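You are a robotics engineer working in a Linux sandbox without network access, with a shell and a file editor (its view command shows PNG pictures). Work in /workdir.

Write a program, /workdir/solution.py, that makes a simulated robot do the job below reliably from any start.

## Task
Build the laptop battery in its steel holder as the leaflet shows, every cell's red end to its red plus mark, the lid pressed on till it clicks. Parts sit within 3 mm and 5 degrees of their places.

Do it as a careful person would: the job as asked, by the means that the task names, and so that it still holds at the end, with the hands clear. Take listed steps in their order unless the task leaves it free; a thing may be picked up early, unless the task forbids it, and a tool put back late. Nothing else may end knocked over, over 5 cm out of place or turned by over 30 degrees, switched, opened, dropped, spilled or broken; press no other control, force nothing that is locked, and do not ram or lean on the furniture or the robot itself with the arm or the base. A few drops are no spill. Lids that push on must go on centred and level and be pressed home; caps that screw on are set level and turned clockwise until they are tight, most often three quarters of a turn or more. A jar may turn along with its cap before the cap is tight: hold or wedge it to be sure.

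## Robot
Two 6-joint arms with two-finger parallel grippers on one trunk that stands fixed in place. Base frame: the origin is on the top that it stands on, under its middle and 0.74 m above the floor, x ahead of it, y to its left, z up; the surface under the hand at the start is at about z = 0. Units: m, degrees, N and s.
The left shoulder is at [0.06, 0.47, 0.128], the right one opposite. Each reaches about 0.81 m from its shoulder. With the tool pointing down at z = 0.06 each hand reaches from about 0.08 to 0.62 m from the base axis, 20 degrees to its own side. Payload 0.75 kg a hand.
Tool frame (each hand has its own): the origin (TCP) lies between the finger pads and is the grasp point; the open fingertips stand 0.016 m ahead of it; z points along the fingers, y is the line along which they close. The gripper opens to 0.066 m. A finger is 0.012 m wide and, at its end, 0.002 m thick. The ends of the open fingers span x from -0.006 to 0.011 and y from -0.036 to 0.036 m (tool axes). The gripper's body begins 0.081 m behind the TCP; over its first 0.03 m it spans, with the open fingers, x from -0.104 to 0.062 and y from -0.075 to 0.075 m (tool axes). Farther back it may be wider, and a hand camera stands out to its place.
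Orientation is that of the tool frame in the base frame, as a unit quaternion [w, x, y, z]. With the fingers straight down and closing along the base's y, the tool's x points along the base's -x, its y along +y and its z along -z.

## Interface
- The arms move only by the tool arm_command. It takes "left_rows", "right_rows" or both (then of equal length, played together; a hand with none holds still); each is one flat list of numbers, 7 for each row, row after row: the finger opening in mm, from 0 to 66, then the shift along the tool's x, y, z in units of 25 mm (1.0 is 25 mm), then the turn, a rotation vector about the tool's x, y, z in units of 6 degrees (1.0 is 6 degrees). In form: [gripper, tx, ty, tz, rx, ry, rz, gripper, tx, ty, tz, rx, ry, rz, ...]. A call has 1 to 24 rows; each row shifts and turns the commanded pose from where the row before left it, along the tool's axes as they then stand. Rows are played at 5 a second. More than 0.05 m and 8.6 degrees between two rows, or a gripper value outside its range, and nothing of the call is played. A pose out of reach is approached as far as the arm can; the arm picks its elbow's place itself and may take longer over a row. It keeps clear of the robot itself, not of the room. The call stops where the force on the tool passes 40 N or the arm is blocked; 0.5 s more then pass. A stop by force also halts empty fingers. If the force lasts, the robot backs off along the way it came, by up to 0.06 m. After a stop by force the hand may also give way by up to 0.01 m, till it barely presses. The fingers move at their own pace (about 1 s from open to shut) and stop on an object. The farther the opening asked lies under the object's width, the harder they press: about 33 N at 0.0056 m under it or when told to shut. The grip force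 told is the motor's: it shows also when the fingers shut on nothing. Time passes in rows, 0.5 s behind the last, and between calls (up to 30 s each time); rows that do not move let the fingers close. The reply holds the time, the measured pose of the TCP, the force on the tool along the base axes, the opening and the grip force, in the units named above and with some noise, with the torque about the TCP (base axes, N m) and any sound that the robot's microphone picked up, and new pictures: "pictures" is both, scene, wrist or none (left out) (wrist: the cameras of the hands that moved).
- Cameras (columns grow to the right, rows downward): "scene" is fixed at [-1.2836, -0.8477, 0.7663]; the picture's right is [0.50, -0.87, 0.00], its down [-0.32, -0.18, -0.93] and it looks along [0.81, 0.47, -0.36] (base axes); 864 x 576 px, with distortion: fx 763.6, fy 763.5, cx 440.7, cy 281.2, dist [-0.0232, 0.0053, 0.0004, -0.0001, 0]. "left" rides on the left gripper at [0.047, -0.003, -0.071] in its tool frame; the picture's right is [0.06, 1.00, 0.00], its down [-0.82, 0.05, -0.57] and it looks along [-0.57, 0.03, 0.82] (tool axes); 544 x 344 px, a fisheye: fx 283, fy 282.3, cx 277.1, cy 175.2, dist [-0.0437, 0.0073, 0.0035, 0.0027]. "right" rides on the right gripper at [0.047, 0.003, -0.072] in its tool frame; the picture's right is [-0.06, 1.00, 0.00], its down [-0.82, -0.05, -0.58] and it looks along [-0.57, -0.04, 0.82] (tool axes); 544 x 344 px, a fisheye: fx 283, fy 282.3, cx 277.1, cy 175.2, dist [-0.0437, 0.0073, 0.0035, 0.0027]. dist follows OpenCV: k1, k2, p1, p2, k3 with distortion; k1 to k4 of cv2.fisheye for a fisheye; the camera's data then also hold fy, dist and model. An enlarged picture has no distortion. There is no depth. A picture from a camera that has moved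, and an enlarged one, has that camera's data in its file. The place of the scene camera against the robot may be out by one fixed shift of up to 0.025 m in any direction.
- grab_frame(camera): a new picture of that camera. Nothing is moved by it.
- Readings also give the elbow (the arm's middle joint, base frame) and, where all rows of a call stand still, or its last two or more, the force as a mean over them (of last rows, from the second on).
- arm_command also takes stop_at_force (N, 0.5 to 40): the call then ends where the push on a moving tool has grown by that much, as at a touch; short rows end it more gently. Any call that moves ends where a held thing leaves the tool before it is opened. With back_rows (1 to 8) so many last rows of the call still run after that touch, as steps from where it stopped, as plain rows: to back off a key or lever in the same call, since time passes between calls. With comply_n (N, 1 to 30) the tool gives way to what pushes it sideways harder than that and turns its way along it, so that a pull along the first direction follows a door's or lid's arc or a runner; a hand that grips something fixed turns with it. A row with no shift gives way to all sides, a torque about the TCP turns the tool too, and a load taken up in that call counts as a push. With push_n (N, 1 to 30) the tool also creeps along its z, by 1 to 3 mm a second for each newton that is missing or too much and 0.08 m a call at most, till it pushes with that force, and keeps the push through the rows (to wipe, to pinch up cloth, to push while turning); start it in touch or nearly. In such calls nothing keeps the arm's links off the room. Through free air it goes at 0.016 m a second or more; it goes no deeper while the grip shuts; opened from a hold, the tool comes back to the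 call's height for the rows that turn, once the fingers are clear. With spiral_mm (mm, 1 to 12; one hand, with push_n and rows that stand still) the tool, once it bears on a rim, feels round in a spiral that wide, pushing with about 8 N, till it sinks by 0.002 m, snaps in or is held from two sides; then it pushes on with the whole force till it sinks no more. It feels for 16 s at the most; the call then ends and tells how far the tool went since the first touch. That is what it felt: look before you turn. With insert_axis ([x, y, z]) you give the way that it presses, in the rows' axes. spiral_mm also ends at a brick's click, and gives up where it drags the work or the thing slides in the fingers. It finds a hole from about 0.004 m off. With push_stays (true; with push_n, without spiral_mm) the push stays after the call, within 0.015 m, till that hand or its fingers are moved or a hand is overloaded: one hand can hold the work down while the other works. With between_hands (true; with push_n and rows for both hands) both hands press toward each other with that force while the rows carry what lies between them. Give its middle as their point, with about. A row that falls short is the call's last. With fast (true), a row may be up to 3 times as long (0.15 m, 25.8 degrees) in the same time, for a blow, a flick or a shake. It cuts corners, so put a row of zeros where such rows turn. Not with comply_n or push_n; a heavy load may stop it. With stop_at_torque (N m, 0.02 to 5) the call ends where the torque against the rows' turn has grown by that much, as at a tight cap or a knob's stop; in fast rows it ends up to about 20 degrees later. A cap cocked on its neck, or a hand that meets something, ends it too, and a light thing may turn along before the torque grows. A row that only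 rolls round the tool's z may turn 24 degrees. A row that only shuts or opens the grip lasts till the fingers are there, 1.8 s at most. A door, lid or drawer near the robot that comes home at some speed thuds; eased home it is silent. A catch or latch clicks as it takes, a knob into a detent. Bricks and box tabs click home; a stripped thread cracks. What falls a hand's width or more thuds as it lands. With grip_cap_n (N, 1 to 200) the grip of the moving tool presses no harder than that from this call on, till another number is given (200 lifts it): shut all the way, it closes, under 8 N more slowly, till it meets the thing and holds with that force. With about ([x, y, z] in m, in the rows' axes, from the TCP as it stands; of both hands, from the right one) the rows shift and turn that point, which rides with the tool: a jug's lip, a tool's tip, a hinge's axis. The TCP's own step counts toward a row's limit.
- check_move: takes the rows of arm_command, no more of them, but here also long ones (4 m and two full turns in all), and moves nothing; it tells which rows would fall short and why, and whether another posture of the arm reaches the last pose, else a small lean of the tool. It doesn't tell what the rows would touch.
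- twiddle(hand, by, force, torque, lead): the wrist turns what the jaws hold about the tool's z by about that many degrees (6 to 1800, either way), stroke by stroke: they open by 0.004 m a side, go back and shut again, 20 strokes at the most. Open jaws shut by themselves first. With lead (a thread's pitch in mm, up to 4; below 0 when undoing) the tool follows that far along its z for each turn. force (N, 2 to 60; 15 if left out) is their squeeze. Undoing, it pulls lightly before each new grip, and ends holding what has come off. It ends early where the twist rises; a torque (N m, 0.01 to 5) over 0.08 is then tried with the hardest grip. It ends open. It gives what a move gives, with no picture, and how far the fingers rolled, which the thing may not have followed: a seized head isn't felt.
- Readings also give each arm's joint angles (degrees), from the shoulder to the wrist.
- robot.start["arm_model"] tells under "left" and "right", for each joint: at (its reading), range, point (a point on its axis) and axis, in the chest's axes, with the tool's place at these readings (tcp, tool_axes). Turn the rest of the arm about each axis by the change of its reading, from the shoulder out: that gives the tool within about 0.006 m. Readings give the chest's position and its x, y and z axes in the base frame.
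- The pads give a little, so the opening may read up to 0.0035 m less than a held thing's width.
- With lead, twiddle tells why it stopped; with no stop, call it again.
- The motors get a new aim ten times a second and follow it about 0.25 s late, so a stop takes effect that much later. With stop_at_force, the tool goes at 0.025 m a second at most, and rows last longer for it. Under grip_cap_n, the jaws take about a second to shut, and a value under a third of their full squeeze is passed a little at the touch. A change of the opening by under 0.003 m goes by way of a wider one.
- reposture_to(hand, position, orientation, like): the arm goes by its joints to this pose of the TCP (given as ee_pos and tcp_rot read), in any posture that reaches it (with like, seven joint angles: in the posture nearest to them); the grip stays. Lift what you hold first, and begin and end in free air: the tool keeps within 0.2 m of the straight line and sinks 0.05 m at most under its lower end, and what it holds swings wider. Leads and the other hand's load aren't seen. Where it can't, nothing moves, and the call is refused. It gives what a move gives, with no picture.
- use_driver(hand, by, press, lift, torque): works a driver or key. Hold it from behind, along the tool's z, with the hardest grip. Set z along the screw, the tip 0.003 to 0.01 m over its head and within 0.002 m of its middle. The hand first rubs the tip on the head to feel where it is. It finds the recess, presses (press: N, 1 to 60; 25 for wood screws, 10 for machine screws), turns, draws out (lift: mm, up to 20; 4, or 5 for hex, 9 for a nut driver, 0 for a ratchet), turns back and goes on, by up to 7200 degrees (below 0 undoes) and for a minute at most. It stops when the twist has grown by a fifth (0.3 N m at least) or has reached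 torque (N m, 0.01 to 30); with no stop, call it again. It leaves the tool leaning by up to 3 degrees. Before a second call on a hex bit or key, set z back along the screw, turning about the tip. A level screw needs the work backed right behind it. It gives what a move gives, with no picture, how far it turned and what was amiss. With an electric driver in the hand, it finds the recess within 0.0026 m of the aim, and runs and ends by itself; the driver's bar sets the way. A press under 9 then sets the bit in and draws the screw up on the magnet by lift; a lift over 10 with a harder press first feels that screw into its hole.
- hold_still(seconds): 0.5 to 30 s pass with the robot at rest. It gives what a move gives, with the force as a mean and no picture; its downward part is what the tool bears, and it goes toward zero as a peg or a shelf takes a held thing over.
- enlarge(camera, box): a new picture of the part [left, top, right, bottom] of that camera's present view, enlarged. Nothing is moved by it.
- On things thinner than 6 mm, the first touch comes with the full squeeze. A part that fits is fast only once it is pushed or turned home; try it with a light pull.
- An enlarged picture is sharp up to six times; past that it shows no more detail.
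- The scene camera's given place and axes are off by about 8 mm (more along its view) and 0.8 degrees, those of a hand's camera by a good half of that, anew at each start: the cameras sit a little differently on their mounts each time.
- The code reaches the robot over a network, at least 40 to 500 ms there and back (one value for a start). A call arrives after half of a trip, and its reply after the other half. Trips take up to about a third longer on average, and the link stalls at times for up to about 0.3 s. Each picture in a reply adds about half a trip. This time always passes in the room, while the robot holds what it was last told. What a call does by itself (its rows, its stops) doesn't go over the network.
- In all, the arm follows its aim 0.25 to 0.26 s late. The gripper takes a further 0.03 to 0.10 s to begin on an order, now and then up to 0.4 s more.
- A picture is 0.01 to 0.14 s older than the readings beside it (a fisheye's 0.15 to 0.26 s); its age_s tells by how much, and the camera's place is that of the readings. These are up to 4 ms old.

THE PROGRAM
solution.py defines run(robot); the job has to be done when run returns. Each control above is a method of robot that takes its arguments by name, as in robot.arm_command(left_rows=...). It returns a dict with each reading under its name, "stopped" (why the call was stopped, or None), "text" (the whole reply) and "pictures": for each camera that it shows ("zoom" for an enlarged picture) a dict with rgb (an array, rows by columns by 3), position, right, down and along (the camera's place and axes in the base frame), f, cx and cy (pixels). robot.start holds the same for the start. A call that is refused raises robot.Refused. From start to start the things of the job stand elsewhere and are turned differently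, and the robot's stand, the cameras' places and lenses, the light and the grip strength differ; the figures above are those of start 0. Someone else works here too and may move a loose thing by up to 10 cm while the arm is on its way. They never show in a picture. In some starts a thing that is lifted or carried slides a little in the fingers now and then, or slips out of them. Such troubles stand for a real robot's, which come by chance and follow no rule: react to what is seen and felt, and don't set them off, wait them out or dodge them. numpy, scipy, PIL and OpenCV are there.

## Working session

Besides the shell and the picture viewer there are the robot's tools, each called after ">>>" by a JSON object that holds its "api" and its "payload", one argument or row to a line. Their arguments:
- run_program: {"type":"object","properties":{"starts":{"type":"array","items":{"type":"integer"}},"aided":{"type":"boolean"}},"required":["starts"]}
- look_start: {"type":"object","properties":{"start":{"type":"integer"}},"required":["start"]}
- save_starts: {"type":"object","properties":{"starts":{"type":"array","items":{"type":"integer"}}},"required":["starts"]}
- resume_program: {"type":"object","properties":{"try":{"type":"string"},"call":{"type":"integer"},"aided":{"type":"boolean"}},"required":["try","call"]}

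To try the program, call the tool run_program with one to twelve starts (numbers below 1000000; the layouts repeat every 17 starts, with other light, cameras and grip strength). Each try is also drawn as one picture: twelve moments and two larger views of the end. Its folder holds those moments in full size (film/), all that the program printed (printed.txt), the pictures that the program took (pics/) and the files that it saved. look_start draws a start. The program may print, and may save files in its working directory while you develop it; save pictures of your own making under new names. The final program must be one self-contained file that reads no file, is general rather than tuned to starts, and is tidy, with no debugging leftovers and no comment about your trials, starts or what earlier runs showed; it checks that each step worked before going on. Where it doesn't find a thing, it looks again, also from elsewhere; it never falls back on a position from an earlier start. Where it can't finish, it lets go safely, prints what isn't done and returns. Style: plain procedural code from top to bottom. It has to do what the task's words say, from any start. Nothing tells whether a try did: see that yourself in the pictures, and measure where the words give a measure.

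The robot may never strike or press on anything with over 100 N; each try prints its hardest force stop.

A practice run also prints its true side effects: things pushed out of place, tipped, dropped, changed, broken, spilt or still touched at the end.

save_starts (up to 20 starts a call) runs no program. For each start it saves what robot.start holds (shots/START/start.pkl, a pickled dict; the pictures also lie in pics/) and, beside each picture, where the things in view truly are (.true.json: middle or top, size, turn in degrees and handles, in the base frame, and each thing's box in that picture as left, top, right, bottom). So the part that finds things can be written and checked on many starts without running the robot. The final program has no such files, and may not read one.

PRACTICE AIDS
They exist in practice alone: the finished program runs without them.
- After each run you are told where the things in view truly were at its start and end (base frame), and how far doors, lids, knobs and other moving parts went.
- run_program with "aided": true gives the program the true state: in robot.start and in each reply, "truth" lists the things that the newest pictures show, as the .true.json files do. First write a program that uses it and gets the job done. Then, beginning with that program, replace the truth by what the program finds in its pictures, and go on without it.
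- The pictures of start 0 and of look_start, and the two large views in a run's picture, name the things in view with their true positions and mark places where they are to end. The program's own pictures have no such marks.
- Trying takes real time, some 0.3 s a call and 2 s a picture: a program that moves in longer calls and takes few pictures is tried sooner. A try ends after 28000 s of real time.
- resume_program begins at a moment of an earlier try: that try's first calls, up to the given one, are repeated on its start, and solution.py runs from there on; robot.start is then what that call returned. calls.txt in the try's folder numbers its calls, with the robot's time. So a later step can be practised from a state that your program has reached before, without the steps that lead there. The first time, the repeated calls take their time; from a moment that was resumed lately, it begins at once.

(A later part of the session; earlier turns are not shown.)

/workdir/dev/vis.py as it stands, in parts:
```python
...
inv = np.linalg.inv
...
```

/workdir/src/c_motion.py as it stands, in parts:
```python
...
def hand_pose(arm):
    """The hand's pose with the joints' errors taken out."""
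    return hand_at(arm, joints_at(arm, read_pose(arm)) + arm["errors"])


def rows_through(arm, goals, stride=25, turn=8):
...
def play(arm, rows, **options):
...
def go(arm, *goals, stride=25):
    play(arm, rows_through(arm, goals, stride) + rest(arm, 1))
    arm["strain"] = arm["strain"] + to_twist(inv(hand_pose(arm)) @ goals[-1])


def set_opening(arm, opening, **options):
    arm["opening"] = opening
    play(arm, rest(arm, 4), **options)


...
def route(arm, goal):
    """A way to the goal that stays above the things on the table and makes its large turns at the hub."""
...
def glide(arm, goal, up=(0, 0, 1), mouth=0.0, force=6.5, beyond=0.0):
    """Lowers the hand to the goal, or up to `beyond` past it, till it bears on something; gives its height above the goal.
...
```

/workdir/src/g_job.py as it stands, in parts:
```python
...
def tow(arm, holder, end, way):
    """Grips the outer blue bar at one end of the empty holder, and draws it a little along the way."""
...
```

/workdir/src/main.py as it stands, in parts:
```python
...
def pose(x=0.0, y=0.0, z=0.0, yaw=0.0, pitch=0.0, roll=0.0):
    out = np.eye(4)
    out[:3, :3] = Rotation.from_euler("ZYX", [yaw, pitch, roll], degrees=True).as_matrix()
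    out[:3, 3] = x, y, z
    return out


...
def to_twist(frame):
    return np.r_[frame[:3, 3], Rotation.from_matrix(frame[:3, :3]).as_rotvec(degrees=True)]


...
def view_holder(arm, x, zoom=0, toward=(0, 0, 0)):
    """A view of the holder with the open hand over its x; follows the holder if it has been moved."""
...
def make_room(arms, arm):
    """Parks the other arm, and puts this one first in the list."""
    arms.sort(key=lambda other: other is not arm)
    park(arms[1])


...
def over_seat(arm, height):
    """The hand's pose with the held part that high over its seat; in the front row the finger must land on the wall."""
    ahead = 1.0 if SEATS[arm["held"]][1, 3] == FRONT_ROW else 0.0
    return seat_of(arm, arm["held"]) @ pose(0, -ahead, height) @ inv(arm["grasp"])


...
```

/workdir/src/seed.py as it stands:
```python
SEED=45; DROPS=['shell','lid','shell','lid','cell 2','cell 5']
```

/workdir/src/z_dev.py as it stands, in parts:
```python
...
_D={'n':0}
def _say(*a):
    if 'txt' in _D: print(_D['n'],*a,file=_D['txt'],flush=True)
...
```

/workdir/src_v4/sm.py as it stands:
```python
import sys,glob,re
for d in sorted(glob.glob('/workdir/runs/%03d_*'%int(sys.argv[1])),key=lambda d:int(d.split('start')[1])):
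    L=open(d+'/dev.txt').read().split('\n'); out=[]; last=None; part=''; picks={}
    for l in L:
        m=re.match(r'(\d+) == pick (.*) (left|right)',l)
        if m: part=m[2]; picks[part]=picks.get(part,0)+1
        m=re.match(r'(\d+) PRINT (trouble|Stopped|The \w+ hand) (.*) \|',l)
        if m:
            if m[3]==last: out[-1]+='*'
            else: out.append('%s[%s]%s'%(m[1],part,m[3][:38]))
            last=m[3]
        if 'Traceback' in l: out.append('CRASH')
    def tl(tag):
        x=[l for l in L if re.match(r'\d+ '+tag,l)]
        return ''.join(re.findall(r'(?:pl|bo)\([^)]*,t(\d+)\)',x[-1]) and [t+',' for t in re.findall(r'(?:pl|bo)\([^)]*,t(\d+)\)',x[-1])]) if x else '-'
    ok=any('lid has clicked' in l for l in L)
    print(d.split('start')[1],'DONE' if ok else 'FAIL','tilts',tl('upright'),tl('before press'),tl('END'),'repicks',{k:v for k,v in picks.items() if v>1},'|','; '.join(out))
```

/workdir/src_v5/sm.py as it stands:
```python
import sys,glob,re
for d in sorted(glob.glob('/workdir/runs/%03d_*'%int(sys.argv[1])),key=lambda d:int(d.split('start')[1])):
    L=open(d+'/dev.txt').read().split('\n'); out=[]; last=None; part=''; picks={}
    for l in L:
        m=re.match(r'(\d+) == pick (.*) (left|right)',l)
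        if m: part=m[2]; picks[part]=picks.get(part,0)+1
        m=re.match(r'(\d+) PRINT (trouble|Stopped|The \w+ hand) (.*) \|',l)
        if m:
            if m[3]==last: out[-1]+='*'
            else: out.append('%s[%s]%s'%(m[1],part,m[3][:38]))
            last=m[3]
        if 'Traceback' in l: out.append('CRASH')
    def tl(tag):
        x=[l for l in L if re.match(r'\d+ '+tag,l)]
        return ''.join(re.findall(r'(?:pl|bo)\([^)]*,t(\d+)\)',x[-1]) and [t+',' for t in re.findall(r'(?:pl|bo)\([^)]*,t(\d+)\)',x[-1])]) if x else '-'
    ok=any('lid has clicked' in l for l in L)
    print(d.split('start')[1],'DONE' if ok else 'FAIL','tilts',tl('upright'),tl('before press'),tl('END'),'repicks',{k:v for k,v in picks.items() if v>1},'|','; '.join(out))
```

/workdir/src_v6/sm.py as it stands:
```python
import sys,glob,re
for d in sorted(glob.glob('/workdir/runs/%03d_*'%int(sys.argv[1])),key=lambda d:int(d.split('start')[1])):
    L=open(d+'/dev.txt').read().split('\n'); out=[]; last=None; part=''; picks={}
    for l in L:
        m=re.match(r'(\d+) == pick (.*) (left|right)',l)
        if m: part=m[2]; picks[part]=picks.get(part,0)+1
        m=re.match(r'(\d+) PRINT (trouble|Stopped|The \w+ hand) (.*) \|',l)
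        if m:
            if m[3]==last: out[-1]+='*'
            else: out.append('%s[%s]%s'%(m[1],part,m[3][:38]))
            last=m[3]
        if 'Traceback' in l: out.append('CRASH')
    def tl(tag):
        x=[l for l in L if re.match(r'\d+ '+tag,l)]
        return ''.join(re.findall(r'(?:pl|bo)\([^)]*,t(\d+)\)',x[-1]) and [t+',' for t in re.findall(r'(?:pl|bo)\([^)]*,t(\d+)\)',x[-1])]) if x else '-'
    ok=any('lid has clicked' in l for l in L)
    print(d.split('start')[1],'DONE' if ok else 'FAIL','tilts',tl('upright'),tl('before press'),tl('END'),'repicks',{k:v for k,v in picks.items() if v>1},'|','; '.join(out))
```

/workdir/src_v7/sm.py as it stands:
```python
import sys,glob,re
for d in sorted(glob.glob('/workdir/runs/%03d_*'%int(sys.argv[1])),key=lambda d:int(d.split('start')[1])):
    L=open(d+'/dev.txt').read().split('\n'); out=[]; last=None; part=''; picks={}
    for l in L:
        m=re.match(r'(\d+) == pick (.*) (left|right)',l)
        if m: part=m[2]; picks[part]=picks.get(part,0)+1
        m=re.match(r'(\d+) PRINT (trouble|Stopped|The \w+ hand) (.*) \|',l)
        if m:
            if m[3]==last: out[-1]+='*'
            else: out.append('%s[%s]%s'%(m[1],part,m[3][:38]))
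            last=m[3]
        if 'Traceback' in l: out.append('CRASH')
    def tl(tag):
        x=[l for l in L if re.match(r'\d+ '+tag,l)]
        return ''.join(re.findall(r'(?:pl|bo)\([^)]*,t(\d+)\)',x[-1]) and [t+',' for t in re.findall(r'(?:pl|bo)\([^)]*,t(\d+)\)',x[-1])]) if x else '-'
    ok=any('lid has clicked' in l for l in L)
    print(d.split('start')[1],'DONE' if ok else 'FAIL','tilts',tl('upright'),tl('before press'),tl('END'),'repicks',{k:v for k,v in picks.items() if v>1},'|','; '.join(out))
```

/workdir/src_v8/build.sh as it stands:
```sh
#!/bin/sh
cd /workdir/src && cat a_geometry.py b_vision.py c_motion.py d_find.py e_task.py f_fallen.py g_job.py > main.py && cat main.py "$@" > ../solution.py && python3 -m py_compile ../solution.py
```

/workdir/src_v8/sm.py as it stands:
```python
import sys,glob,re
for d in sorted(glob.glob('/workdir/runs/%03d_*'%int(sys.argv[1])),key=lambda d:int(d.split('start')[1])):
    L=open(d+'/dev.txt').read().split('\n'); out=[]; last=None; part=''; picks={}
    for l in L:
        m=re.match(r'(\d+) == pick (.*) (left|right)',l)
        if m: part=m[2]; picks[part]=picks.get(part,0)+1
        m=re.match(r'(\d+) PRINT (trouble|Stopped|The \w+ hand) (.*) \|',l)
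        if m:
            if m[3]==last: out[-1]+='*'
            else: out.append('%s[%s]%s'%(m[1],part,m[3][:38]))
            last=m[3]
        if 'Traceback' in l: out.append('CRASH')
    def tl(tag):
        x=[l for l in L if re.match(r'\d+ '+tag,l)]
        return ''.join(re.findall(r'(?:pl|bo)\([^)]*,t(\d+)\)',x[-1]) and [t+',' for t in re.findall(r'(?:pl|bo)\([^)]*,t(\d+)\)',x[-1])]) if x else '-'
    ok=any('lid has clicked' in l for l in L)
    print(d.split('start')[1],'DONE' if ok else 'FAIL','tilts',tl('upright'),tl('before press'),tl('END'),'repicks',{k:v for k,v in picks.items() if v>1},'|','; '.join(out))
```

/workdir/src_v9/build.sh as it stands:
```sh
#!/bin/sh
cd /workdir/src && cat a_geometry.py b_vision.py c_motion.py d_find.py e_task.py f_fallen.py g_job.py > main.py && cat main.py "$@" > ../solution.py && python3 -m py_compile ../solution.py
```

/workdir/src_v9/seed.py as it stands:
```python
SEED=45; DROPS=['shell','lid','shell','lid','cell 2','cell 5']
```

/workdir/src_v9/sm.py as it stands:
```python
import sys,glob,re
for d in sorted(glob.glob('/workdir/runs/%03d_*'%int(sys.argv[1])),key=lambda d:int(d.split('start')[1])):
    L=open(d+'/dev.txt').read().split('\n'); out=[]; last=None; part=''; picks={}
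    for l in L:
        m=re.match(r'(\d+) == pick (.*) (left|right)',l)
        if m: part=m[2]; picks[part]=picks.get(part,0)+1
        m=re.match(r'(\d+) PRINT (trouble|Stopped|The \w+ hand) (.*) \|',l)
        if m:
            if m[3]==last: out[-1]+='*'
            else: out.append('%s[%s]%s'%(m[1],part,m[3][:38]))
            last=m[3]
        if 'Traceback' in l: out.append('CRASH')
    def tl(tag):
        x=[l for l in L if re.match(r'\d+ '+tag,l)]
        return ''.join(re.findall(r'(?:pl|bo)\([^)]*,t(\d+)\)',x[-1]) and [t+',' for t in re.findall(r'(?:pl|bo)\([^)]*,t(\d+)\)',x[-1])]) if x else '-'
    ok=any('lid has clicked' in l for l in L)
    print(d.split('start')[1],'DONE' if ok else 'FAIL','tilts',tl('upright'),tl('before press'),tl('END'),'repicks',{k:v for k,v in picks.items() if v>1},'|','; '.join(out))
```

```bash
cd /workdir/src; cat > e19.py <<'E'
_D['max']=1800
def _drop(arm,name,rng):
    u=rng.random(); goals=route(arm,over_seat(arm,48))
    rows=rows_through(arm,goals); k=rng.integers(1,len(rows))
    play(arm,rows[:k])
    _say('PRINT induced drop',name,k,len(rows),hand_pose(arm)[:3,3]); set_opening(arm,min(66,arm['width']+12)); arm['held']=None
    raise RuntimeError('induced')
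_job_run=_run
def _run(robot):
    global bring, lower, build_in
    rng=np.random.default_rng(SEED+int(1e7*robot.start['left_ee_pos'][0])+int(robot.start['pictures']['left']['rgb'].sum()))
    todo={rng.choice(DROPS)}; old=bring; oldl=lower; oldb=build_in
    _say('PRINT plan',todo)
    def bring(arm):
        if arm['held'] in todo: todo.remove(arm['held']); _drop(arm,arm['held'],rng)
        old(arm)
    def lower(arm,slack):
        if 'skew '+arm['held'] in todo:
            todo.clear(); go(arm,over_seat(arm,27)); y=rng.choice([-4,4]); _say('PRINT induced skew',y)
            glide(arm,over_seat(arm,0)@pose(y),mouth=10,force=3); return True
        return oldl(arm,slack)
    def build_in(arms,name):
        if todo&{'mast','far'}:
            mast='mast' in todo; todo.clear(); turn=pose(yaw=180*(arms[0]['things']['holder'][0,1]<0)); cs=[a['sign'] for a in arms if 'cell 1' in a['things']][0]
            for i in range(10):
                h=arms[0]['things']['holder']@turn
                if (abs(inv(h)[1,3])<100 and i%2==0) if mast else h[1,3]*cs<-50: break
                end=(-1)**i if mast else cs
                make_room(arms,min(arms,key=lambda arm:arm['sign']*end)); view_holder(arms[0],60*end)
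                tow(arms[0],arms[0]['things']['holder']@turn,end,(0,-1,0) if mast else (97*end,30.6,0)); view_holder(arms[0],60*end); _say('PRINT induced push',to_twist(arms[0]['things']['holder']).round())
        return oldb(arms,name)
    _job_run(robot)
E
echo "SEED=48; DROPS=['mast','far','shell','lid','skew plate 1','skew plate 2']" > seed.py; ./build.sh z_dev.py seed.py e19.py
```

```text
(no output)
```

>>> {"api": "run_program", "payload": {
  "starts": [84,85,86,87,88,89,90,91,92,93,94,95],
  "aided": true
}}

```text
start 84: the program ran to its end; ended at 1346 s after 1003 calls; force stops 0; side effects: none; picture: runs/048_start84/film.png
truly, at the start (base frame, m): steel battery holder middle [0.158, 0.019, 0.009], turned -114.0 degrees; lower battery shell middle [-0.019, -0.267, 0.006], turned -84.0 degrees; contact plate middle [0.217, -0.218, 0.014], turned -93.0 degrees; contact plate middle [0.214, -0.258, 0.014], turned -93.0 degrees; protection board middle [0.212, -0.346, 0.013], turned -93.0 degrees; lithium cell middle [0.078, 0.326, 0.014], turned -13.0 degrees; lithium cell middle [0.067, 0.278, 0.014], turned 167.0 degrees; lithium cell middle [0.055, 0.229, 0.014], turned -13.0 degrees; lithium cell middle [0.176, 0.304, 0.014], turned -13.0 degrees; lithium cell middle [0.164, 0.255, 0.014], turned -13.0 degrees; lithium cell middle [0.153, 0.206, 0.014], turned 167.0 degrees; battery lid middle [0.101, -0.27, 0.007], turned -106.0 degrees; leaflet middle [0.44, -0.013, 0.133], turned -95.0 degrees; slotted parts rack middle [0.211, -0.306, 0.007], turned -93.0 degrees; cell rack middle [0.115, 0.266, 0.004], turned -103.0 degrees
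truly, at the end (base frame, m): steel battery holder middle [0.158, 0.019, 0.009], turned -114.0 degrees; lower battery shell middle [0.157, 0.019, 0.018], turned -114.0 degrees; contact plate middle [0.167, 0.054, 0.022], turned -114.0 degrees; contact plate middle [0.138, -0.012, 0.022], turned -114.0 degrees; protection board middle [0.177, 0.01, 0.022], turned -114.0 degrees; lithium cell middle [0.172, 0.091, 0.023], turned -114.0 degrees; lithium cell middle [0.143, 0.026, 0.023], turned -114.0 degrees; lithium cell middle [0.162, 0.016, 0.023], turned -114.0 degrees; lithium cell middle [0.114, -0.04, 0.023], turned -114.0 degrees; lithium cell middle [0.192, 0.082, 0.023], turned -114.0 degrees; lithium cell middle [0.133, -0.049, 0.023], turned -114.0 degrees; battery lid middle [0.157, 0.019, 0.028], turned -114.0 degrees; slotted parts rack middle [0.208, -0.31, 0.007], turned -93.0 degrees; cell rack middle [0.113, 0.251, 0.004], turned -99.0 degrees; leaflet middle [0.44, -0.013, 0.133], turned -95.0 degrees

start 85: the program ran to its end; ended at 2547 s after 1486 calls; force stops 0; side effects: none; picture: runs/048_start85/film.png
truly, at the start (base frame, m): steel battery holder middle [0.151, 0.02, 0.009], turned -74.0 degrees; lower battery shell middle [-0.009, -0.273, 0.006], turned -90.0 degrees; contact plate middle [0.189, -0.157, 0.014], turned -95.0 degrees; contact plate middle [0.186, -0.197, 0.014], turned -95.0 degrees; protection board middle [0.181, -0.285, 0.013], turned -95.0 degrees; lithium cell middle [0.052, 0.328, 0.014], turned -8.0 degrees; lithium cell middle [0.045, 0.279, 0.014], turned 172.0 degrees; lithium cell middle [0.039, 0.229, 0.014], turned -8.0 degrees; lithium cell middle [0.151, 0.315, 0.014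], turned -8.0 degrees; lithium cell middle [0.144, 0.265, 0.014], turned -8.0 degrees; lithium cell middle [0.138, 0.216, 0.014], turned 172.0 degrees; battery lid middle [0.076, -0.241, 0.007], turned -86.0 degrees; slotted parts rack middle [0.182, -0.245, 0.007], turned -95.0 degrees; cell rack middle [0.095, 0.272, 0.004], turned -98.0 degrees; leaflet middle [0.415, -0.091, 0.133], turned -102.0 degrees
truly, at the end (base frame, m): steel battery holder middle [0.168, 0.005, 0.009], turned -76.0 degrees; lower battery shell middle [0.167, 0.005, 0.018], turned -76.0 degrees; contact plate middle [0.154, 0.039, 0.022], turned -76.0 degrees; contact plate middle [0.171, -0.031, 0.022], turned -76.0 degrees; protection board middle [0.188, 0.01, 0.022], turned -76.0 degrees; lithium cell middle [0.134, 0.071, 0.023], turned -76.0 degrees; lithium cell middle [0.169, -0.069, 0.023], turned -75.0 degrees; lithium cell middle [0.173, 0.006, 0.023], turned -76.0 degrees; lithium cell middle [0.152, 0.001, 0.023], turned -76.0 degrees; lithium cell middle [0.156, 0.076, 0.023], turned -76.0 degrees; lithium cell middle [0.191, -0.064, 0.023], turned -76.0 degrees; battery lid middle [0.167, 0.005, 0.028], turned -76.0 degrees; slotted parts rack middle [0.191, -0.307, 0.007], turned -97.0 degrees; cell rack middle [0.092, 0.256, 0.004], turned -94.0 degrees; leaflet middle [0.415, -0.091, 0.133], turned -102.0 degrees

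start 86: the program ran to its end; ended at 2189 s after 1800 calls; force stops 0; side effects: none; picture: runs/048_start86/film.png
truly, at the start (base frame, m): steel battery holder middle [0.178, -0.045, 0.009], turned 78.0 degrees; lower battery shell middle [0.251, 0.23, 0.006], turned 87.0 degrees; contact plate middle [0.004, 0.109, 0.014], turned 98.0 degrees; contact plate middle [-0.002, 0.149, 0.014], turned 98.0 degrees; protection board middle [-0.017, 0.235, 0.013], turned 98.0 degrees; lithium cell middle [0.199, -0.37, 0.014], turned 164.0 degrees; lithium cell middle [0.212, -0.322, 0.014], turned -16.0 degrees; lithium cell middle [0.226, -0.274, 0.014], turned 164.0 degrees; lithium cell middle [0.103, -0.343, 0.014], turned 164.0 degrees; lithium cell middle [0.116, -0.295, 0.014], turned 164.0 degrees; lithium cell middle [0.129, -0.247, 0.014], turned -16.0 degrees; battery lid middle [0.165, 0.234, 0.007], turned 90.0 degrees; cell rack middle [0.164, -0.309, 0.004], turned 74.0 degrees
truly, at the end (base frame, m): steel battery holder middle [0.178, -0.045, 0.009], turned 78.0 degrees; lower battery shell middle [0.178, -0.045, 0.018], turned 78.0 degrees; contact plate middle [0.19, -0.011, 0.022], turned 78.0 degrees; protection board middle [0.157, -0.04, 0.022], turned 78.0 degrees; lithium cell middle [0.194, -0.048, 0.023], turned 78.0 degrees; lithium cell middle [0.187, 0.026, 0.023], turned 78.0 degrees; lithium cell middle [0.209, 0.022, 0.023], turned 78.0 degrees; lithium cell middle [0.173, -0.044, 0.023], turned 78.0 degrees; battery lid middle [0.178, -0.045, 0.029], turned 78.0 degrees; cell rack middle [0.169, -0.29, 0.004], turned 68.0 degrees; slotted parts rack middle [-0.009, 0.202, 0.007], turned 98.0 degrees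; leaflet middle [-0.183, -0.052, 0.133], turned 86.0 degrees
CRASH

start 87: the program ran to its end; ended at 1657 s after 1208 calls; force stops 0; side effects: none; picture: runs/048_start87/film.png
truly, at the start (base frame, m): steel battery holder middle [0.138, 0.007, 0.009], turned -99.0 degrees; lower battery shell middle [-0.004, -0.28, 0.006], turned -93.0 degrees; contact plate middle [0.185, -0.191, 0.014], turned -88.0 degrees; contact plate middle [0.187, -0.231, 0.014], turned -88.0 degrees; protection board middle [0.193, -0.319, 0.013], turned -88.0 degrees; lithium cell middle [0.091, 0.339, 0.014], turned -6.0 degrees; lithium cell middle [0.085, 0.289, 0.014], turned 174.0 degrees; lithium cell middle [0.08, 0.239, 0.014], turned -6.0 degrees; lithium cell middle [0.19, 0.328, 0.014], turned -6.0 degrees; lithium cell middle [0.185, 0.278, 0.014], turned -6.0 degrees; lithium cell middle [0.179, 0.228, 0.014], turned 174.0 degrees; battery lid middle [0.084, -0.275, 0.007], turned -89.0 degrees; leaflet middle [0.355, -0.067, 0.133], turned -87.0 degrees; cell rack middle [0.135, 0.284, 0.004], turned -96.0 degrees; slotted parts rack middle [0.189, -0.279, 0.007], turned -88.0 degrees
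truly, at the end (base frame, m): steel battery holder middle [0.138, 0.007, 0.009], turned -99.0 degrees; lower battery shell middle [0.137, 0.007, 0.018], turned -99.0 degrees; contact plate middle [0.138, 0.043, 0.022], turned -99.0 degrees; contact plate middle [0.127, -0.028, 0.022], turned -99.0 degrees; protection board middle [0.159, 0.003, 0.022], turned -99.0 degrees; lithium cell middle [0.133, 0.08, 0.023], turned -99.0 degrees; lithium cell middle [0.121, 0.009, 0.023], turned -99.0 degrees; lithium cell middle [0.143, 0.006, 0.023], turned -99.0 degrees; lithium cell middle [0.11, -0.062, 0.023], turned -99.0 degrees; lithium cell middle [0.155, 0.076, 0.023], turned -99.0 degrees; lithium cell middle [0.132, -0.066, 0.023], turned -99.0 degrees; battery lid middle [0.137, 0.007, 0.028], turned -99.0 degrees; slotted parts rack middle [0.187, -0.287, 0.007], turned -87.0 degrees; cell rack middle [0.135, 0.262, 0.004], turned -90.0 degrees; leaflet middle [0.355, -0.067, 0.133], turned -87.0 degrees

start 88: the program ran to its end; ended at 1686 s after 1146 calls; force stops 0; side effects: none; picture: runs/048_start88/film.png
truly, at the start (base frame, m): steel battery holder middle [0.142, 0.008, 0.009], turned -76.0 degrees; lower battery shell middle [-0.023, -0.226, 0.006], turned -91.0 degrees; contact plate middle [0.217, -0.163, 0.014], turned -91.0 degrees; contact plate middle [0.217, -0.203, 0.014], turned -91.0 degrees; protection board middle [0.218, -0.291, 0.013], turned -91.0 degrees; lithium cell middle [0.085, 0.324, 0.014], turned -7.0 degrees; lithium cell middle [0.079, 0.274, 0.014], turned 173.0 degrees; lithium cell middle [0.074, 0.224, 0.014], turned -7.0 degrees; lithium cell middle [0.185, 0.312, 0.014], turned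 -7.0 degrees; lithium cell middle [0.179, 0.262, 0.014], turned -7.0 degrees; lithium cell middle [0.173, 0.213, 0.014], turned 173.0 degrees; battery lid middle [0.106, -0.284, 0.007], turned -96.0 degrees; slotted parts rack middle [0.216, -0.251, 0.007], turned -91.0 degrees; cell rack middle [0.129, 0.268, 0.004], turned -97.0 degrees; leaflet middle [0.387, -0.05, 0.133], turned -85.0 degrees
truly, at the end (base frame, m): steel battery holder middle [0.142, 0.008, 0.009], turned -76.0 degrees; lower battery shell middle [0.142, 0.008, 0.018], turned -76.0 degrees; contact plate middle [0.129, 0.041, 0.022], turned -76.0 degrees; contact plate middle [0.146, -0.028, 0.022], turned -76.0 degrees; protection board middle [0.163, 0.013, 0.022], turned -76.0 degrees; lithium cell middle [0.108, 0.074, 0.023], turned -76.0 degrees; lithium cell middle [0.126, 0.004, 0.023], turned -76.0 degrees; lithium cell middle [0.147, 0.009, 0.023], turned -76.0 degrees; lithium cell middle [0.144, -0.066, 0.023], turned -76.0 degrees; lithium cell middle [0.13, 0.078, 0.023], turned -76.0 degrees; lithium cell middle [0.165, -0.061, 0.023], turned -76.0 degrees; battery lid middle [0.142, 0.008, 0.028], turned -76.0 degrees; slotted parts rack middle [0.212, -0.259, 0.007], turned -91.0 degrees; cell rack middle [0.129, 0.256, 0.004], turned -93.0 degrees; leaflet middle [0.387, -0.05, 0.133], turned -85.0 degrees

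start 89: the program ran to its end; ended at 1474 s after 909 calls; force stops 0; side effects: none; picture: runs/048_start89/film.png
truly, at the start (base frame, m): steel battery holder middle [0.145, 0.018, 0.009], turned -74.0 degrees; lower battery shell middle [-0.003, -0.273, 0.006], turned -84.0 degrees; contact plate middle [0.208, -0.221, 0.014], turned -74.0 degrees; contact plate middle [0.219, -0.259, 0.014], turned -74.0 degrees; protection board middle [0.246, -0.343, 0.013], turned -74.0 degrees; lithium cell middle [0.104, 0.336, 0.014], turned -21.0 degrees; lithium cell middle [0.086, 0.289, 0.014], turned 159.0 degrees; lithium cell middle [0.068, 0.243, 0.014], turned -21.0 degrees; lithium cell middle [0.198, 0.3, 0.014], turned -21.0 degrees; lithium cell middle [0.18, 0.253, 0.014], turned -21.0 degrees; lithium cell middle [0.161, 0.206, 0.014], turned 159.0 degrees; battery lid middle [0.099, -0.29, 0.007], turned -90.0 degrees; leaflet middle [0.438, -0.034, 0.133], turned -99.0 degrees; slotted parts rack middle [0.232, -0.305, 0.007], turned -74.0 degrees; cell rack middle [0.133, 0.271, 0.004], turned -111.0 degrees
truly, at the end (base frame, m): steel battery holder middle [0.145, 0.018, 0.009], turned -74.0 degrees; lower battery shell middle [0.144, 0.017, 0.018], turned -74.0 degrees; contact plate middle [0.13, 0.05, 0.022], turned -74.0 degrees; contact plate middle [0.149, -0.019, 0.022], turned -74.0 degrees; protection board middle [0.165, 0.023, 0.022], turned -74.0 degrees; lithium cell middle [0.109, 0.082, 0.023], turned -74.0 degrees; lithium cell middle [0.128, 0.013, 0.023], turned -74.0 degrees; lithium cell middle [0.13, 0.088, 0.023], turned -74.0 degrees; lithium cell middle [0.148, -0.056, 0.023], turned -74.0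 degrees; lithium cell middle [0.15, 0.018, 0.023], turned -74.0 degrees; lithium cell middle [0.169, -0.051, 0.023], turned -74.0 degrees; battery lid middle [0.144, 0.017, 0.028], turned -74.0 degrees; slotted parts rack middle [0.229, -0.307, 0.007], turned -73.0 degrees; cell rack middle [0.133, 0.272, 0.004], turned -111.0 degrees; leaflet middle [0.438, -0.034, 0.133], turned -99.0 degrees

start 90: the program ran to its end; ended at 2278 s after 1408 calls; force stops 0; side effects: none; picture: runs/048_start90/film.png
truly, at the start (base frame, m): steel battery holder middle [0.129, 0.031, 0.009], turned -89.0 degrees; lower battery shell middle [0.002, -0.3, 0.006], turned -89.0 degrees; contact plate middle [0.225, -0.195, 0.014], turned -99.0 degrees; contact plate middle [0.218, -0.235, 0.014], turned -99.0 degrees; protection board middle [0.207, -0.322, 0.013], turned -99.0 degrees; lithium cell middle [0.002, 0.343, 0.014], turned 1.0 degrees; lithium cell middle [0.003, 0.293, 0.014], turned -179.0 degrees; lithium cell middle [0.004, 0.243, 0.014], turned 1.0 degrees; lithium cell middle [0.102, 0.345, 0.014], turned 1.0 degrees; lithium cell middle [0.103, 0.295, 0.014], turned 1.0 degrees; lithium cell middle [0.104, 0.245, 0.014], turned -179.0 degrees; battery lid middle [0.112, -0.256, 0.007], turned -89.0 degrees; slotted parts rack middle [0.211, -0.282, 0.007], turned -99.0 degrees; cell rack middle [0.053, 0.294, 0.004], turned -89.0 degrees; leaflet middle [0.381, -0.01, 0.133], turned -87.0 degrees
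truly, at the end (base frame, m): steel battery holder middle [0.129, 0.031, 0.009], turned -89.0 degrees; lower battery shell middle [0.129, 0.031, 0.018], turned -89.0 degrees; contact plate middle [0.124, 0.067, 0.022], turned -89.0 degrees; contact plate middle [0.125, -0.005, 0.022], turned -89.0 degrees; protection board middle [0.151, 0.032, 0.022], turned -89.0 degrees; lithium cell middle [0.113, 0.031, 0.023], turned -89.0 degrees; lithium cell middle [0.133, 0.103, 0.023], turned -89.0 degrees; lithium cell middle [0.137, -0.04, 0.023], turned -89.0 degrees; lithium cell middle [0.111, 0.102, 0.023], turned -89.0 degrees; lithium cell middle [0.115, -0.041, 0.023], turned -89.0 degrees; lithium cell middle [0.135, 0.032, 0.023], turned -89.0 degrees; battery lid middle [0.129, 0.031, 0.028], turned -89.0 degrees; slotted parts rack middle [0.207, -0.29, 0.007], turned -99.0 degrees; cell rack middle [0.055, 0.26, 0.004], turned -88.0 degrees; leaflet middle [0.381, -0.01, 0.133], turned -87.0 degrees

start 91: the program ran to its end; ended at 2376 s after 1544 calls; force stops 0; side effects: none; picture: runs/048_start91/film.png
truly, at the start (base frame, m): steel battery holder middle [0.122, 0.022, 0.009], turned -88.0 degrees; lower battery shell middle [-0.007, -0.288, 0.006], turned -77.0 degrees; contact plate middle [0.235, -0.228, 0.014], turned -103.0 degrees; contact plate middle [0.226, -0.266, 0.014], turned -103.0 degrees; protection board middle [0.208, -0.353, 0.013], turned -103.0 degrees; lithium cell middle [0.024, 0.341, 0.014], turned -6.0 degrees; lithium cell middle [0.019, 0.292, 0.014], turned 174.0 degrees; lithium cell middle [0.013, 0.242, 0.014], turned -6.0 degrees; lithium cell middle [0.124, 0.33, 0.014], turned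 -6.0 degrees; lithium cell middle [0.118, 0.281, 0.014], turned -6.0 degrees; lithium cell middle [0.113, 0.231, 0.014], turned 174.0 degrees; battery lid middle [0.11, -0.259, 0.007], turned -91.0 degrees; slotted parts rack middle [0.215, -0.313, 0.007], turned -103.0 degrees; leaflet middle [0.368, 0.05, 0.133], turned -79.0 degrees; cell rack middle [0.069, 0.286, 0.004], turned -96.0 degrees
truly, at the end (base frame, m): steel battery holder middle [0.135, -0.018, 0.009], turned -88.0 degrees; lower battery shell middle [0.134, -0.018, 0.018], turned -88.0 degrees; contact plate middle [0.128, 0.017, 0.022], turned -88.0 degrees; contact plate middle [0.131, -0.055, 0.022], turned -87.0 degrees; protection board middle [0.156, -0.018, 0.022], turned -88.0 degrees; lithium cell middle [0.115, 0.053, 0.023], turned -87.0 degrees; lithium cell middle [0.121, -0.09, 0.023], turned -87.0 degrees; lithium cell middle [0.141, -0.018, 0.023], turned -88.0 degrees; lithium cell middle [0.118, -0.019, 0.023], turned -87.0 degrees; lithium cell middle [0.138, 0.054, 0.023], turned -87.0 degrees; lithium cell middle [0.144, -0.089, 0.023], turned -88.0 degrees; battery lid middle [0.134, -0.018, 0.028], turned -88.0 degrees; slotted parts rack middle [0.211, -0.319, 0.007], turned -103.0 degrees; cell rack middle [0.064, 0.266, 0.004], turned -90.0 degrees; leaflet middle [0.368, 0.05, 0.133], turned -79.0 degrees

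start 92: the program ran to its end; ended at 2059 s after 1477 calls; force stops 0; side effects: none; picture: runs/048_start92/film.png
truly, at the start (base frame, m): steel battery holder middle [0.147, 0.021, 0.009], turned -71.0 degrees; lower battery shell middle [0.0, -0.171, 0.006], turned -92.0 degrees; contact plate middle [0.209, -0.161, 0.014], turned -85.0 degrees; contact plate middle [0.212, -0.201, 0.014], turned -85.0 degrees; protection board middle [0.222, -0.288, 0.013], turned -85.0 degrees; lithium cell middle [0.115, 0.313, 0.014], turned 5.0 degrees; lithium cell middle [0.119, 0.263, 0.014], turned -175.0 degrees; lithium cell middle [0.123, 0.214, 0.014], turned 5.0 degrees; lithium cell middle [0.215, 0.322, 0.014], turned 5.0 degrees; lithium cell middle [0.219, 0.272, 0.014], turned 5.0 degrees; lithium cell middle [0.223, 0.222, 0.014], turned -175.0 degrees; battery lid middle [0.125, -0.26, 0.007], turned -90.0 degrees; leaflet middle [0.411, -0.115, 0.133], turned -78.0 degrees; slotted parts rack middle [0.216, -0.249, 0.007], turned -85.0 degrees; cell rack middle [0.169, 0.268, 0.004], turned -85.0 degrees
truly, at the end (base frame, m): steel battery holder middle [0.197, 0.019, 0.009], turned -71.0 degrees; lower battery shell middle [0.198, 0.019, 0.018], turned -71.0 degrees; contact plate middle [0.181, 0.052, 0.022], turned -71.0 degrees; contact plate middle [0.204, -0.016, 0.022], turned -71.0 degrees; protection board middle [0.218, 0.026, 0.022], turned -71.0 degrees; lithium cell middle [0.16, 0.082, 0.023], turned -71.0 degrees; lithium cell middle [0.182, 0.014, 0.023], turned -71.0 degrees; lithium cell middle [0.203, 0.021, 0.023], turned -71.0 degrees; lithium cell middle [0.205, -0.054, 0.023], turned -71.0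 degrees; lithium cell middle [0.18, 0.09, 0.023], turned -71.0 degrees; lithium cell middle [0.226, -0.047, 0.023], turned -71.0 degrees; battery lid middle [0.198, 0.019, 0.028], turned -71.0 degrees; cell rack middle [0.169, 0.268, 0.004], turned -85.0 degrees; slotted parts rack middle [0.212, -0.255, 0.007], turned -85.0 degrees; leaflet middle [0.411, -0.115, 0.133], turned -78.0 degrees

start 93: the program ran to its end; ended at 1476 s after 1078 calls; force stops 0; side effects: none; picture: runs/048_start93/film.png
truly, at the start (base frame, m): steel battery holder middle [0.152, 0.014, 0.009], turned -96.0 degrees; lower battery shell middle [-0.014, -0.284, 0.006], turned -90.0 degrees; contact plate middle [0.189, -0.2, 0.014], turned -68.0 degrees; contact plate middle [0.204, -0.237, 0.014], turned -68.0 degrees; protection board middle [0.239, -0.318, 0.013], turned -68.0 degrees; lithium cell middle [0.052, 0.335, 0.014], turned 5.0 degrees; lithium cell middle [0.056, 0.286, 0.014], turned -175.0 degrees; lithium cell middle [0.06, 0.236, 0.014], turned 5.0 degrees; lithium cell middle [0.151, 0.344, 0.014], turned 5.0 degrees; lithium cell middle [0.156, 0.294, 0.014], turned 5.0 degrees; lithium cell middle [0.16, 0.244, 0.014], turned -175.0 degrees; battery lid middle [0.087, -0.284, 0.007], turned -91.0 degrees; slotted parts rack middle [0.222, -0.282, 0.007], turned -68.0 degrees; cell rack middle [0.106, 0.29, 0.004], turned -85.0 degrees; leaflet middle [0.407, -0.081, 0.133], turned -91.0 degrees
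truly, at the end (base frame, m): steel battery holder middle [0.152, 0.014, 0.009], turned -95.0 degrees; lower battery shell middle [0.152, 0.013, 0.018], turned -95.0 degrees; contact plate middle [0.151, 0.05, 0.023], turned -95.0 degrees; contact plate middle [0.144, -0.022, 0.023], turned -95.0 degrees; protection board middle [0.174, 0.012, 0.022], turned -95.0 degrees; lithium cell middle [0.142, 0.087, 0.023], turned -95.0 degrees; lithium cell middle [0.13, -0.056, 0.023], turned -95.0 degrees; lithium cell middle [0.158, 0.013, 0.023], turned -95.0 degrees; lithium cell middle [0.135, 0.015, 0.023], turned -95.0 degrees; lithium cell middle [0.165, 0.084, 0.023], turned -95.0 degrees; lithium cell middle [0.151, -0.059, 0.023], turned -95.0 degrees; battery lid middle [0.152, -0.222, 0.013], turned -94.0 degrees; slotted parts rack middle [0.219, -0.29, 0.007], turned -68.0 degrees; cell rack middle [0.104, 0.274, 0.004], turned -80.0 degrees; leaflet middle [0.407, -0.081, 0.133], turned -91.0 degrees

start 94: the program ran to its end; ended at 1923 s after 1462 calls; force stops 0; side effects: none; picture: runs/048_start94/film.png
truly, at the start (base frame, m): steel battery holder middle [0.165, -0.052, 0.009], turned 113.0 degrees; lower battery shell middle [0.25, 0.254, 0.006], turned 90.0 degrees; contact plate middle [0.004, 0.128, 0.014], turned 98.0 degrees; contact plate middle [-0.001, 0.168, 0.014], turned 98.0 degrees; protection board middle [-0.015, 0.255, 0.013], turned 98.0 degrees; lithium cell middle [0.179, -0.374, 0.014], turned 166.0 degrees; lithium cell middle [0.191, -0.325, 0.014], turned -14.0 degrees; lithium cell middle [0.203, -0.277, 0.014], turned 166.0 degrees; lithium cell middle [0.082, -0.35, 0.014], turned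 166.0 degrees; lithium cell middle [0.094, -0.301, 0.014], turned 166.0 degrees; lithium cell middle [0.106, -0.253, 0.014], turned -14.0 degrees; battery lid middle [0.1, 0.246, 0.007], turned 83.0 degrees; cell rack middle [0.142, -0.313, 0.004], turned 76.0 degrees
truly, at the end (base frame, m): steel battery holder middle [0.165, -0.052, 0.009], turned 113.0 degrees; lower battery shell middle [0.165, -0.052, 0.018], turned 113.0 degrees; contact plate middle [0.155, -0.017, 0.022], turned 113.0 degrees; protection board middle [0.145, -0.06, 0.022], turned 113.0 degrees; lithium cell middle [0.18, -0.046, 0.023], turned 113.0 degrees; lithium cell middle [0.132, 0.011, 0.023], turned 113.0 degrees; lithium cell middle [0.152, 0.02, 0.023], turned 113.0 degrees; lithium cell middle [0.16, -0.054, 0.023], turned 113.0 degrees; battery lid middle [0.165, -0.052, 0.028], turned 113.0 degrees; cell rack middle [0.15, -0.282, 0.004], turned 75.0 degrees; slotted parts rack middle [-0.007, 0.222, 0.007], turned 98.0 degrees

start 95: the program ran to its end; ended at 1588 s after 1188 calls; force stops 0; side effects: none; picture: runs/048_start95/film.png
truly, at the start (base frame, m): steel battery holder middle [0.157, 0.023, 0.009], turned -81.0 degrees; lower battery shell middle [-0.008, -0.247, 0.006], turned -101.0 degrees; contact plate middle [0.296, -0.18, 0.014], turned -89.0 degrees; contact plate middle [0.296, -0.22, 0.014], turned -89.0 degrees; protection board middle [0.3, -0.308, 0.013], turned -89.0 degrees; lithium cell middle [0.056, 0.313, 0.014], turned -2.0 degrees; lithium cell middle [0.054, 0.263, 0.014], turned 178.0 degrees; lithium cell middle [0.052, 0.213, 0.014], turned -2.0 degrees; lithium cell middle [0.156, 0.31, 0.014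], turned -2.0 degrees; lithium cell middle [0.154, 0.26, 0.014], turned -2.0 degrees; lithium cell middle [0.152, 0.21, 0.014], turned 178.0 degrees; battery lid middle [0.162, -0.279, 0.007], turned -108.0 degrees; leaflet middle [0.398, 0.122, 0.133], turned -100.0 degrees; slotted parts rack middle [0.297, -0.268, 0.007], turned -89.0 degrees; cell rack middle [0.104, 0.262, 0.004], turned -92.0 degrees
truly, at the end (base frame, m): steel battery holder middle [0.125, 0.026, 0.009], turned -74.0 degrees; lower battery shell middle [0.125, 0.026, 0.018], turned -74.0 degrees; contact plate middle [0.11, 0.059, 0.022], turned -74.0 degrees; contact plate middle [0.131, -0.01, 0.022], turned -74.0 degrees; protection board middle [0.146, 0.031, 0.022], turned -74.0 degrees; lithium cell middle [0.089, 0.089, 0.023], turned -74.0 degrees; lithium cell middle [0.13, -0.048, 0.023], turned -74.0 degrees; lithium cell middle [0.131, 0.027, 0.023], turned -74.0 degrees; lithium cell middle [0.11, 0.021, 0.023], turned -74.0 degrees; lithium cell middle [0.111, 0.096, 0.023], turned -74.0 degrees; lithium cell middle [0.152, -0.042, 0.023], turned -74.0 degrees; battery lid middle [0.125, 0.026, 0.028], turned -74.0 degrees; slotted parts rack middle [0.295, -0.269, 0.007], turned -89.0 degrees; cell rack middle [0.104, 0.262, 0.004], turned -92.0 degrees; leaflet middle [0.398, 0.122, 0.133], turned -100.0 degrees
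```

```bash
cd /workdir/src; python3 -W ignore sm.py 48; grep -h "PRINT plan" ../runs/048_*/dev.txt | cut -c13-50 | tr '\n' ' '
```

```text
84 DONE tilts 0,0,0, 0,0,0, 0,0,1, repicks {'plate 2': 2, 'cell 2': 2} | 
85 DONE tilts 0,0,1, 0,0,1, 0,0,2, repicks {'plate 1': 2, 'cell 3': 2} | 517[plate 1]plate 1 is not where it was seen
86 FAIL tilts 0,0,0, 0,0,1, 0,0,1, repicks {'shell': 2, 'cell 5': 6, 'lid': 2} | 80[shell]induced; 1011[cell 5]cell 5 does not go in*; 1703[lid]lid is not where it was seen; CRASH
87 DONE tilts 0,0,0, 0,0,1, 0,0,2, repicks {'shell': 2, 'cell 6': 2} | 80[shell]induced; 588[cell 2]cell 2 does not go in
88 DONE tilts 0,0,0, 0,0,0, 0,0,1, repicks {'shell': 3, 'plate 1': 3} | 58[shell]shell is not where it was seen*
89 DONE tilts 0,0,2, 0,0,3, 0,0,5, repicks {'shell': 3, 'cell 5': 3} | 80[shell]induced; 109[shell]shell was not gripped; 606[cell 5]stopped in row 11 (left hand): the hel; 645[cell 5]stopped in row 10 (left hand): the hel
90 DONE tilts 0,0,1, 0,0,2, 0,0,3, repicks {'shell': 2, 'cell 4': 2, 'cell 5': 3} | 79[shell]induced; 678[cell 4]stopped in row 7 (left hand): the held
91 DONE tilts 0,0,0, 0,0,0, 0,0,1, repicks {'cell 6': 2} | 
92 DONE tilts 0,0,1, 0,0,1, 0,0,4, repicks {'plate 2': 3, 'cell 2': 2, 'cell 5': 2, 'cell 6': 3} | 12[]the holder is not where it was seen
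93 FAIL tilts 0,0,0, - 0,0,0, repicks {'cell 4': 2, 'lid': 6} | 987[lid]induced; 1004[lid]lid is not where it was seen****
94 DONE tilts 0,0,0, 0,0,0, 0,0,1, repicks {'shell': 2, 'cell 3': 2, 'cell 4': 2, 'cell 6': 3} | 79[shell]induced; 668[cell 3]cell 3 was not gripped
95 DONE tilts 0,0,0, 0,0,1, 0,0,2, repicks {'shell': 2, 'cell 6': 2} | 14[]the holder is not where it was seen; 280[shell]induced
 {np.str_('skew plate 2')}  {np.str_('far')}  {np.str_('shell')}  {np.str_('shell')}  {np.str_('skew plate 1')}  {np.str_('shell')}  {np.str_('shell')}  {np.str_('far')}  {np.str_('skew plate 2')}  {np.str_('lid')}  {np.str_('shell')}  {np.str_('shell')} 
```

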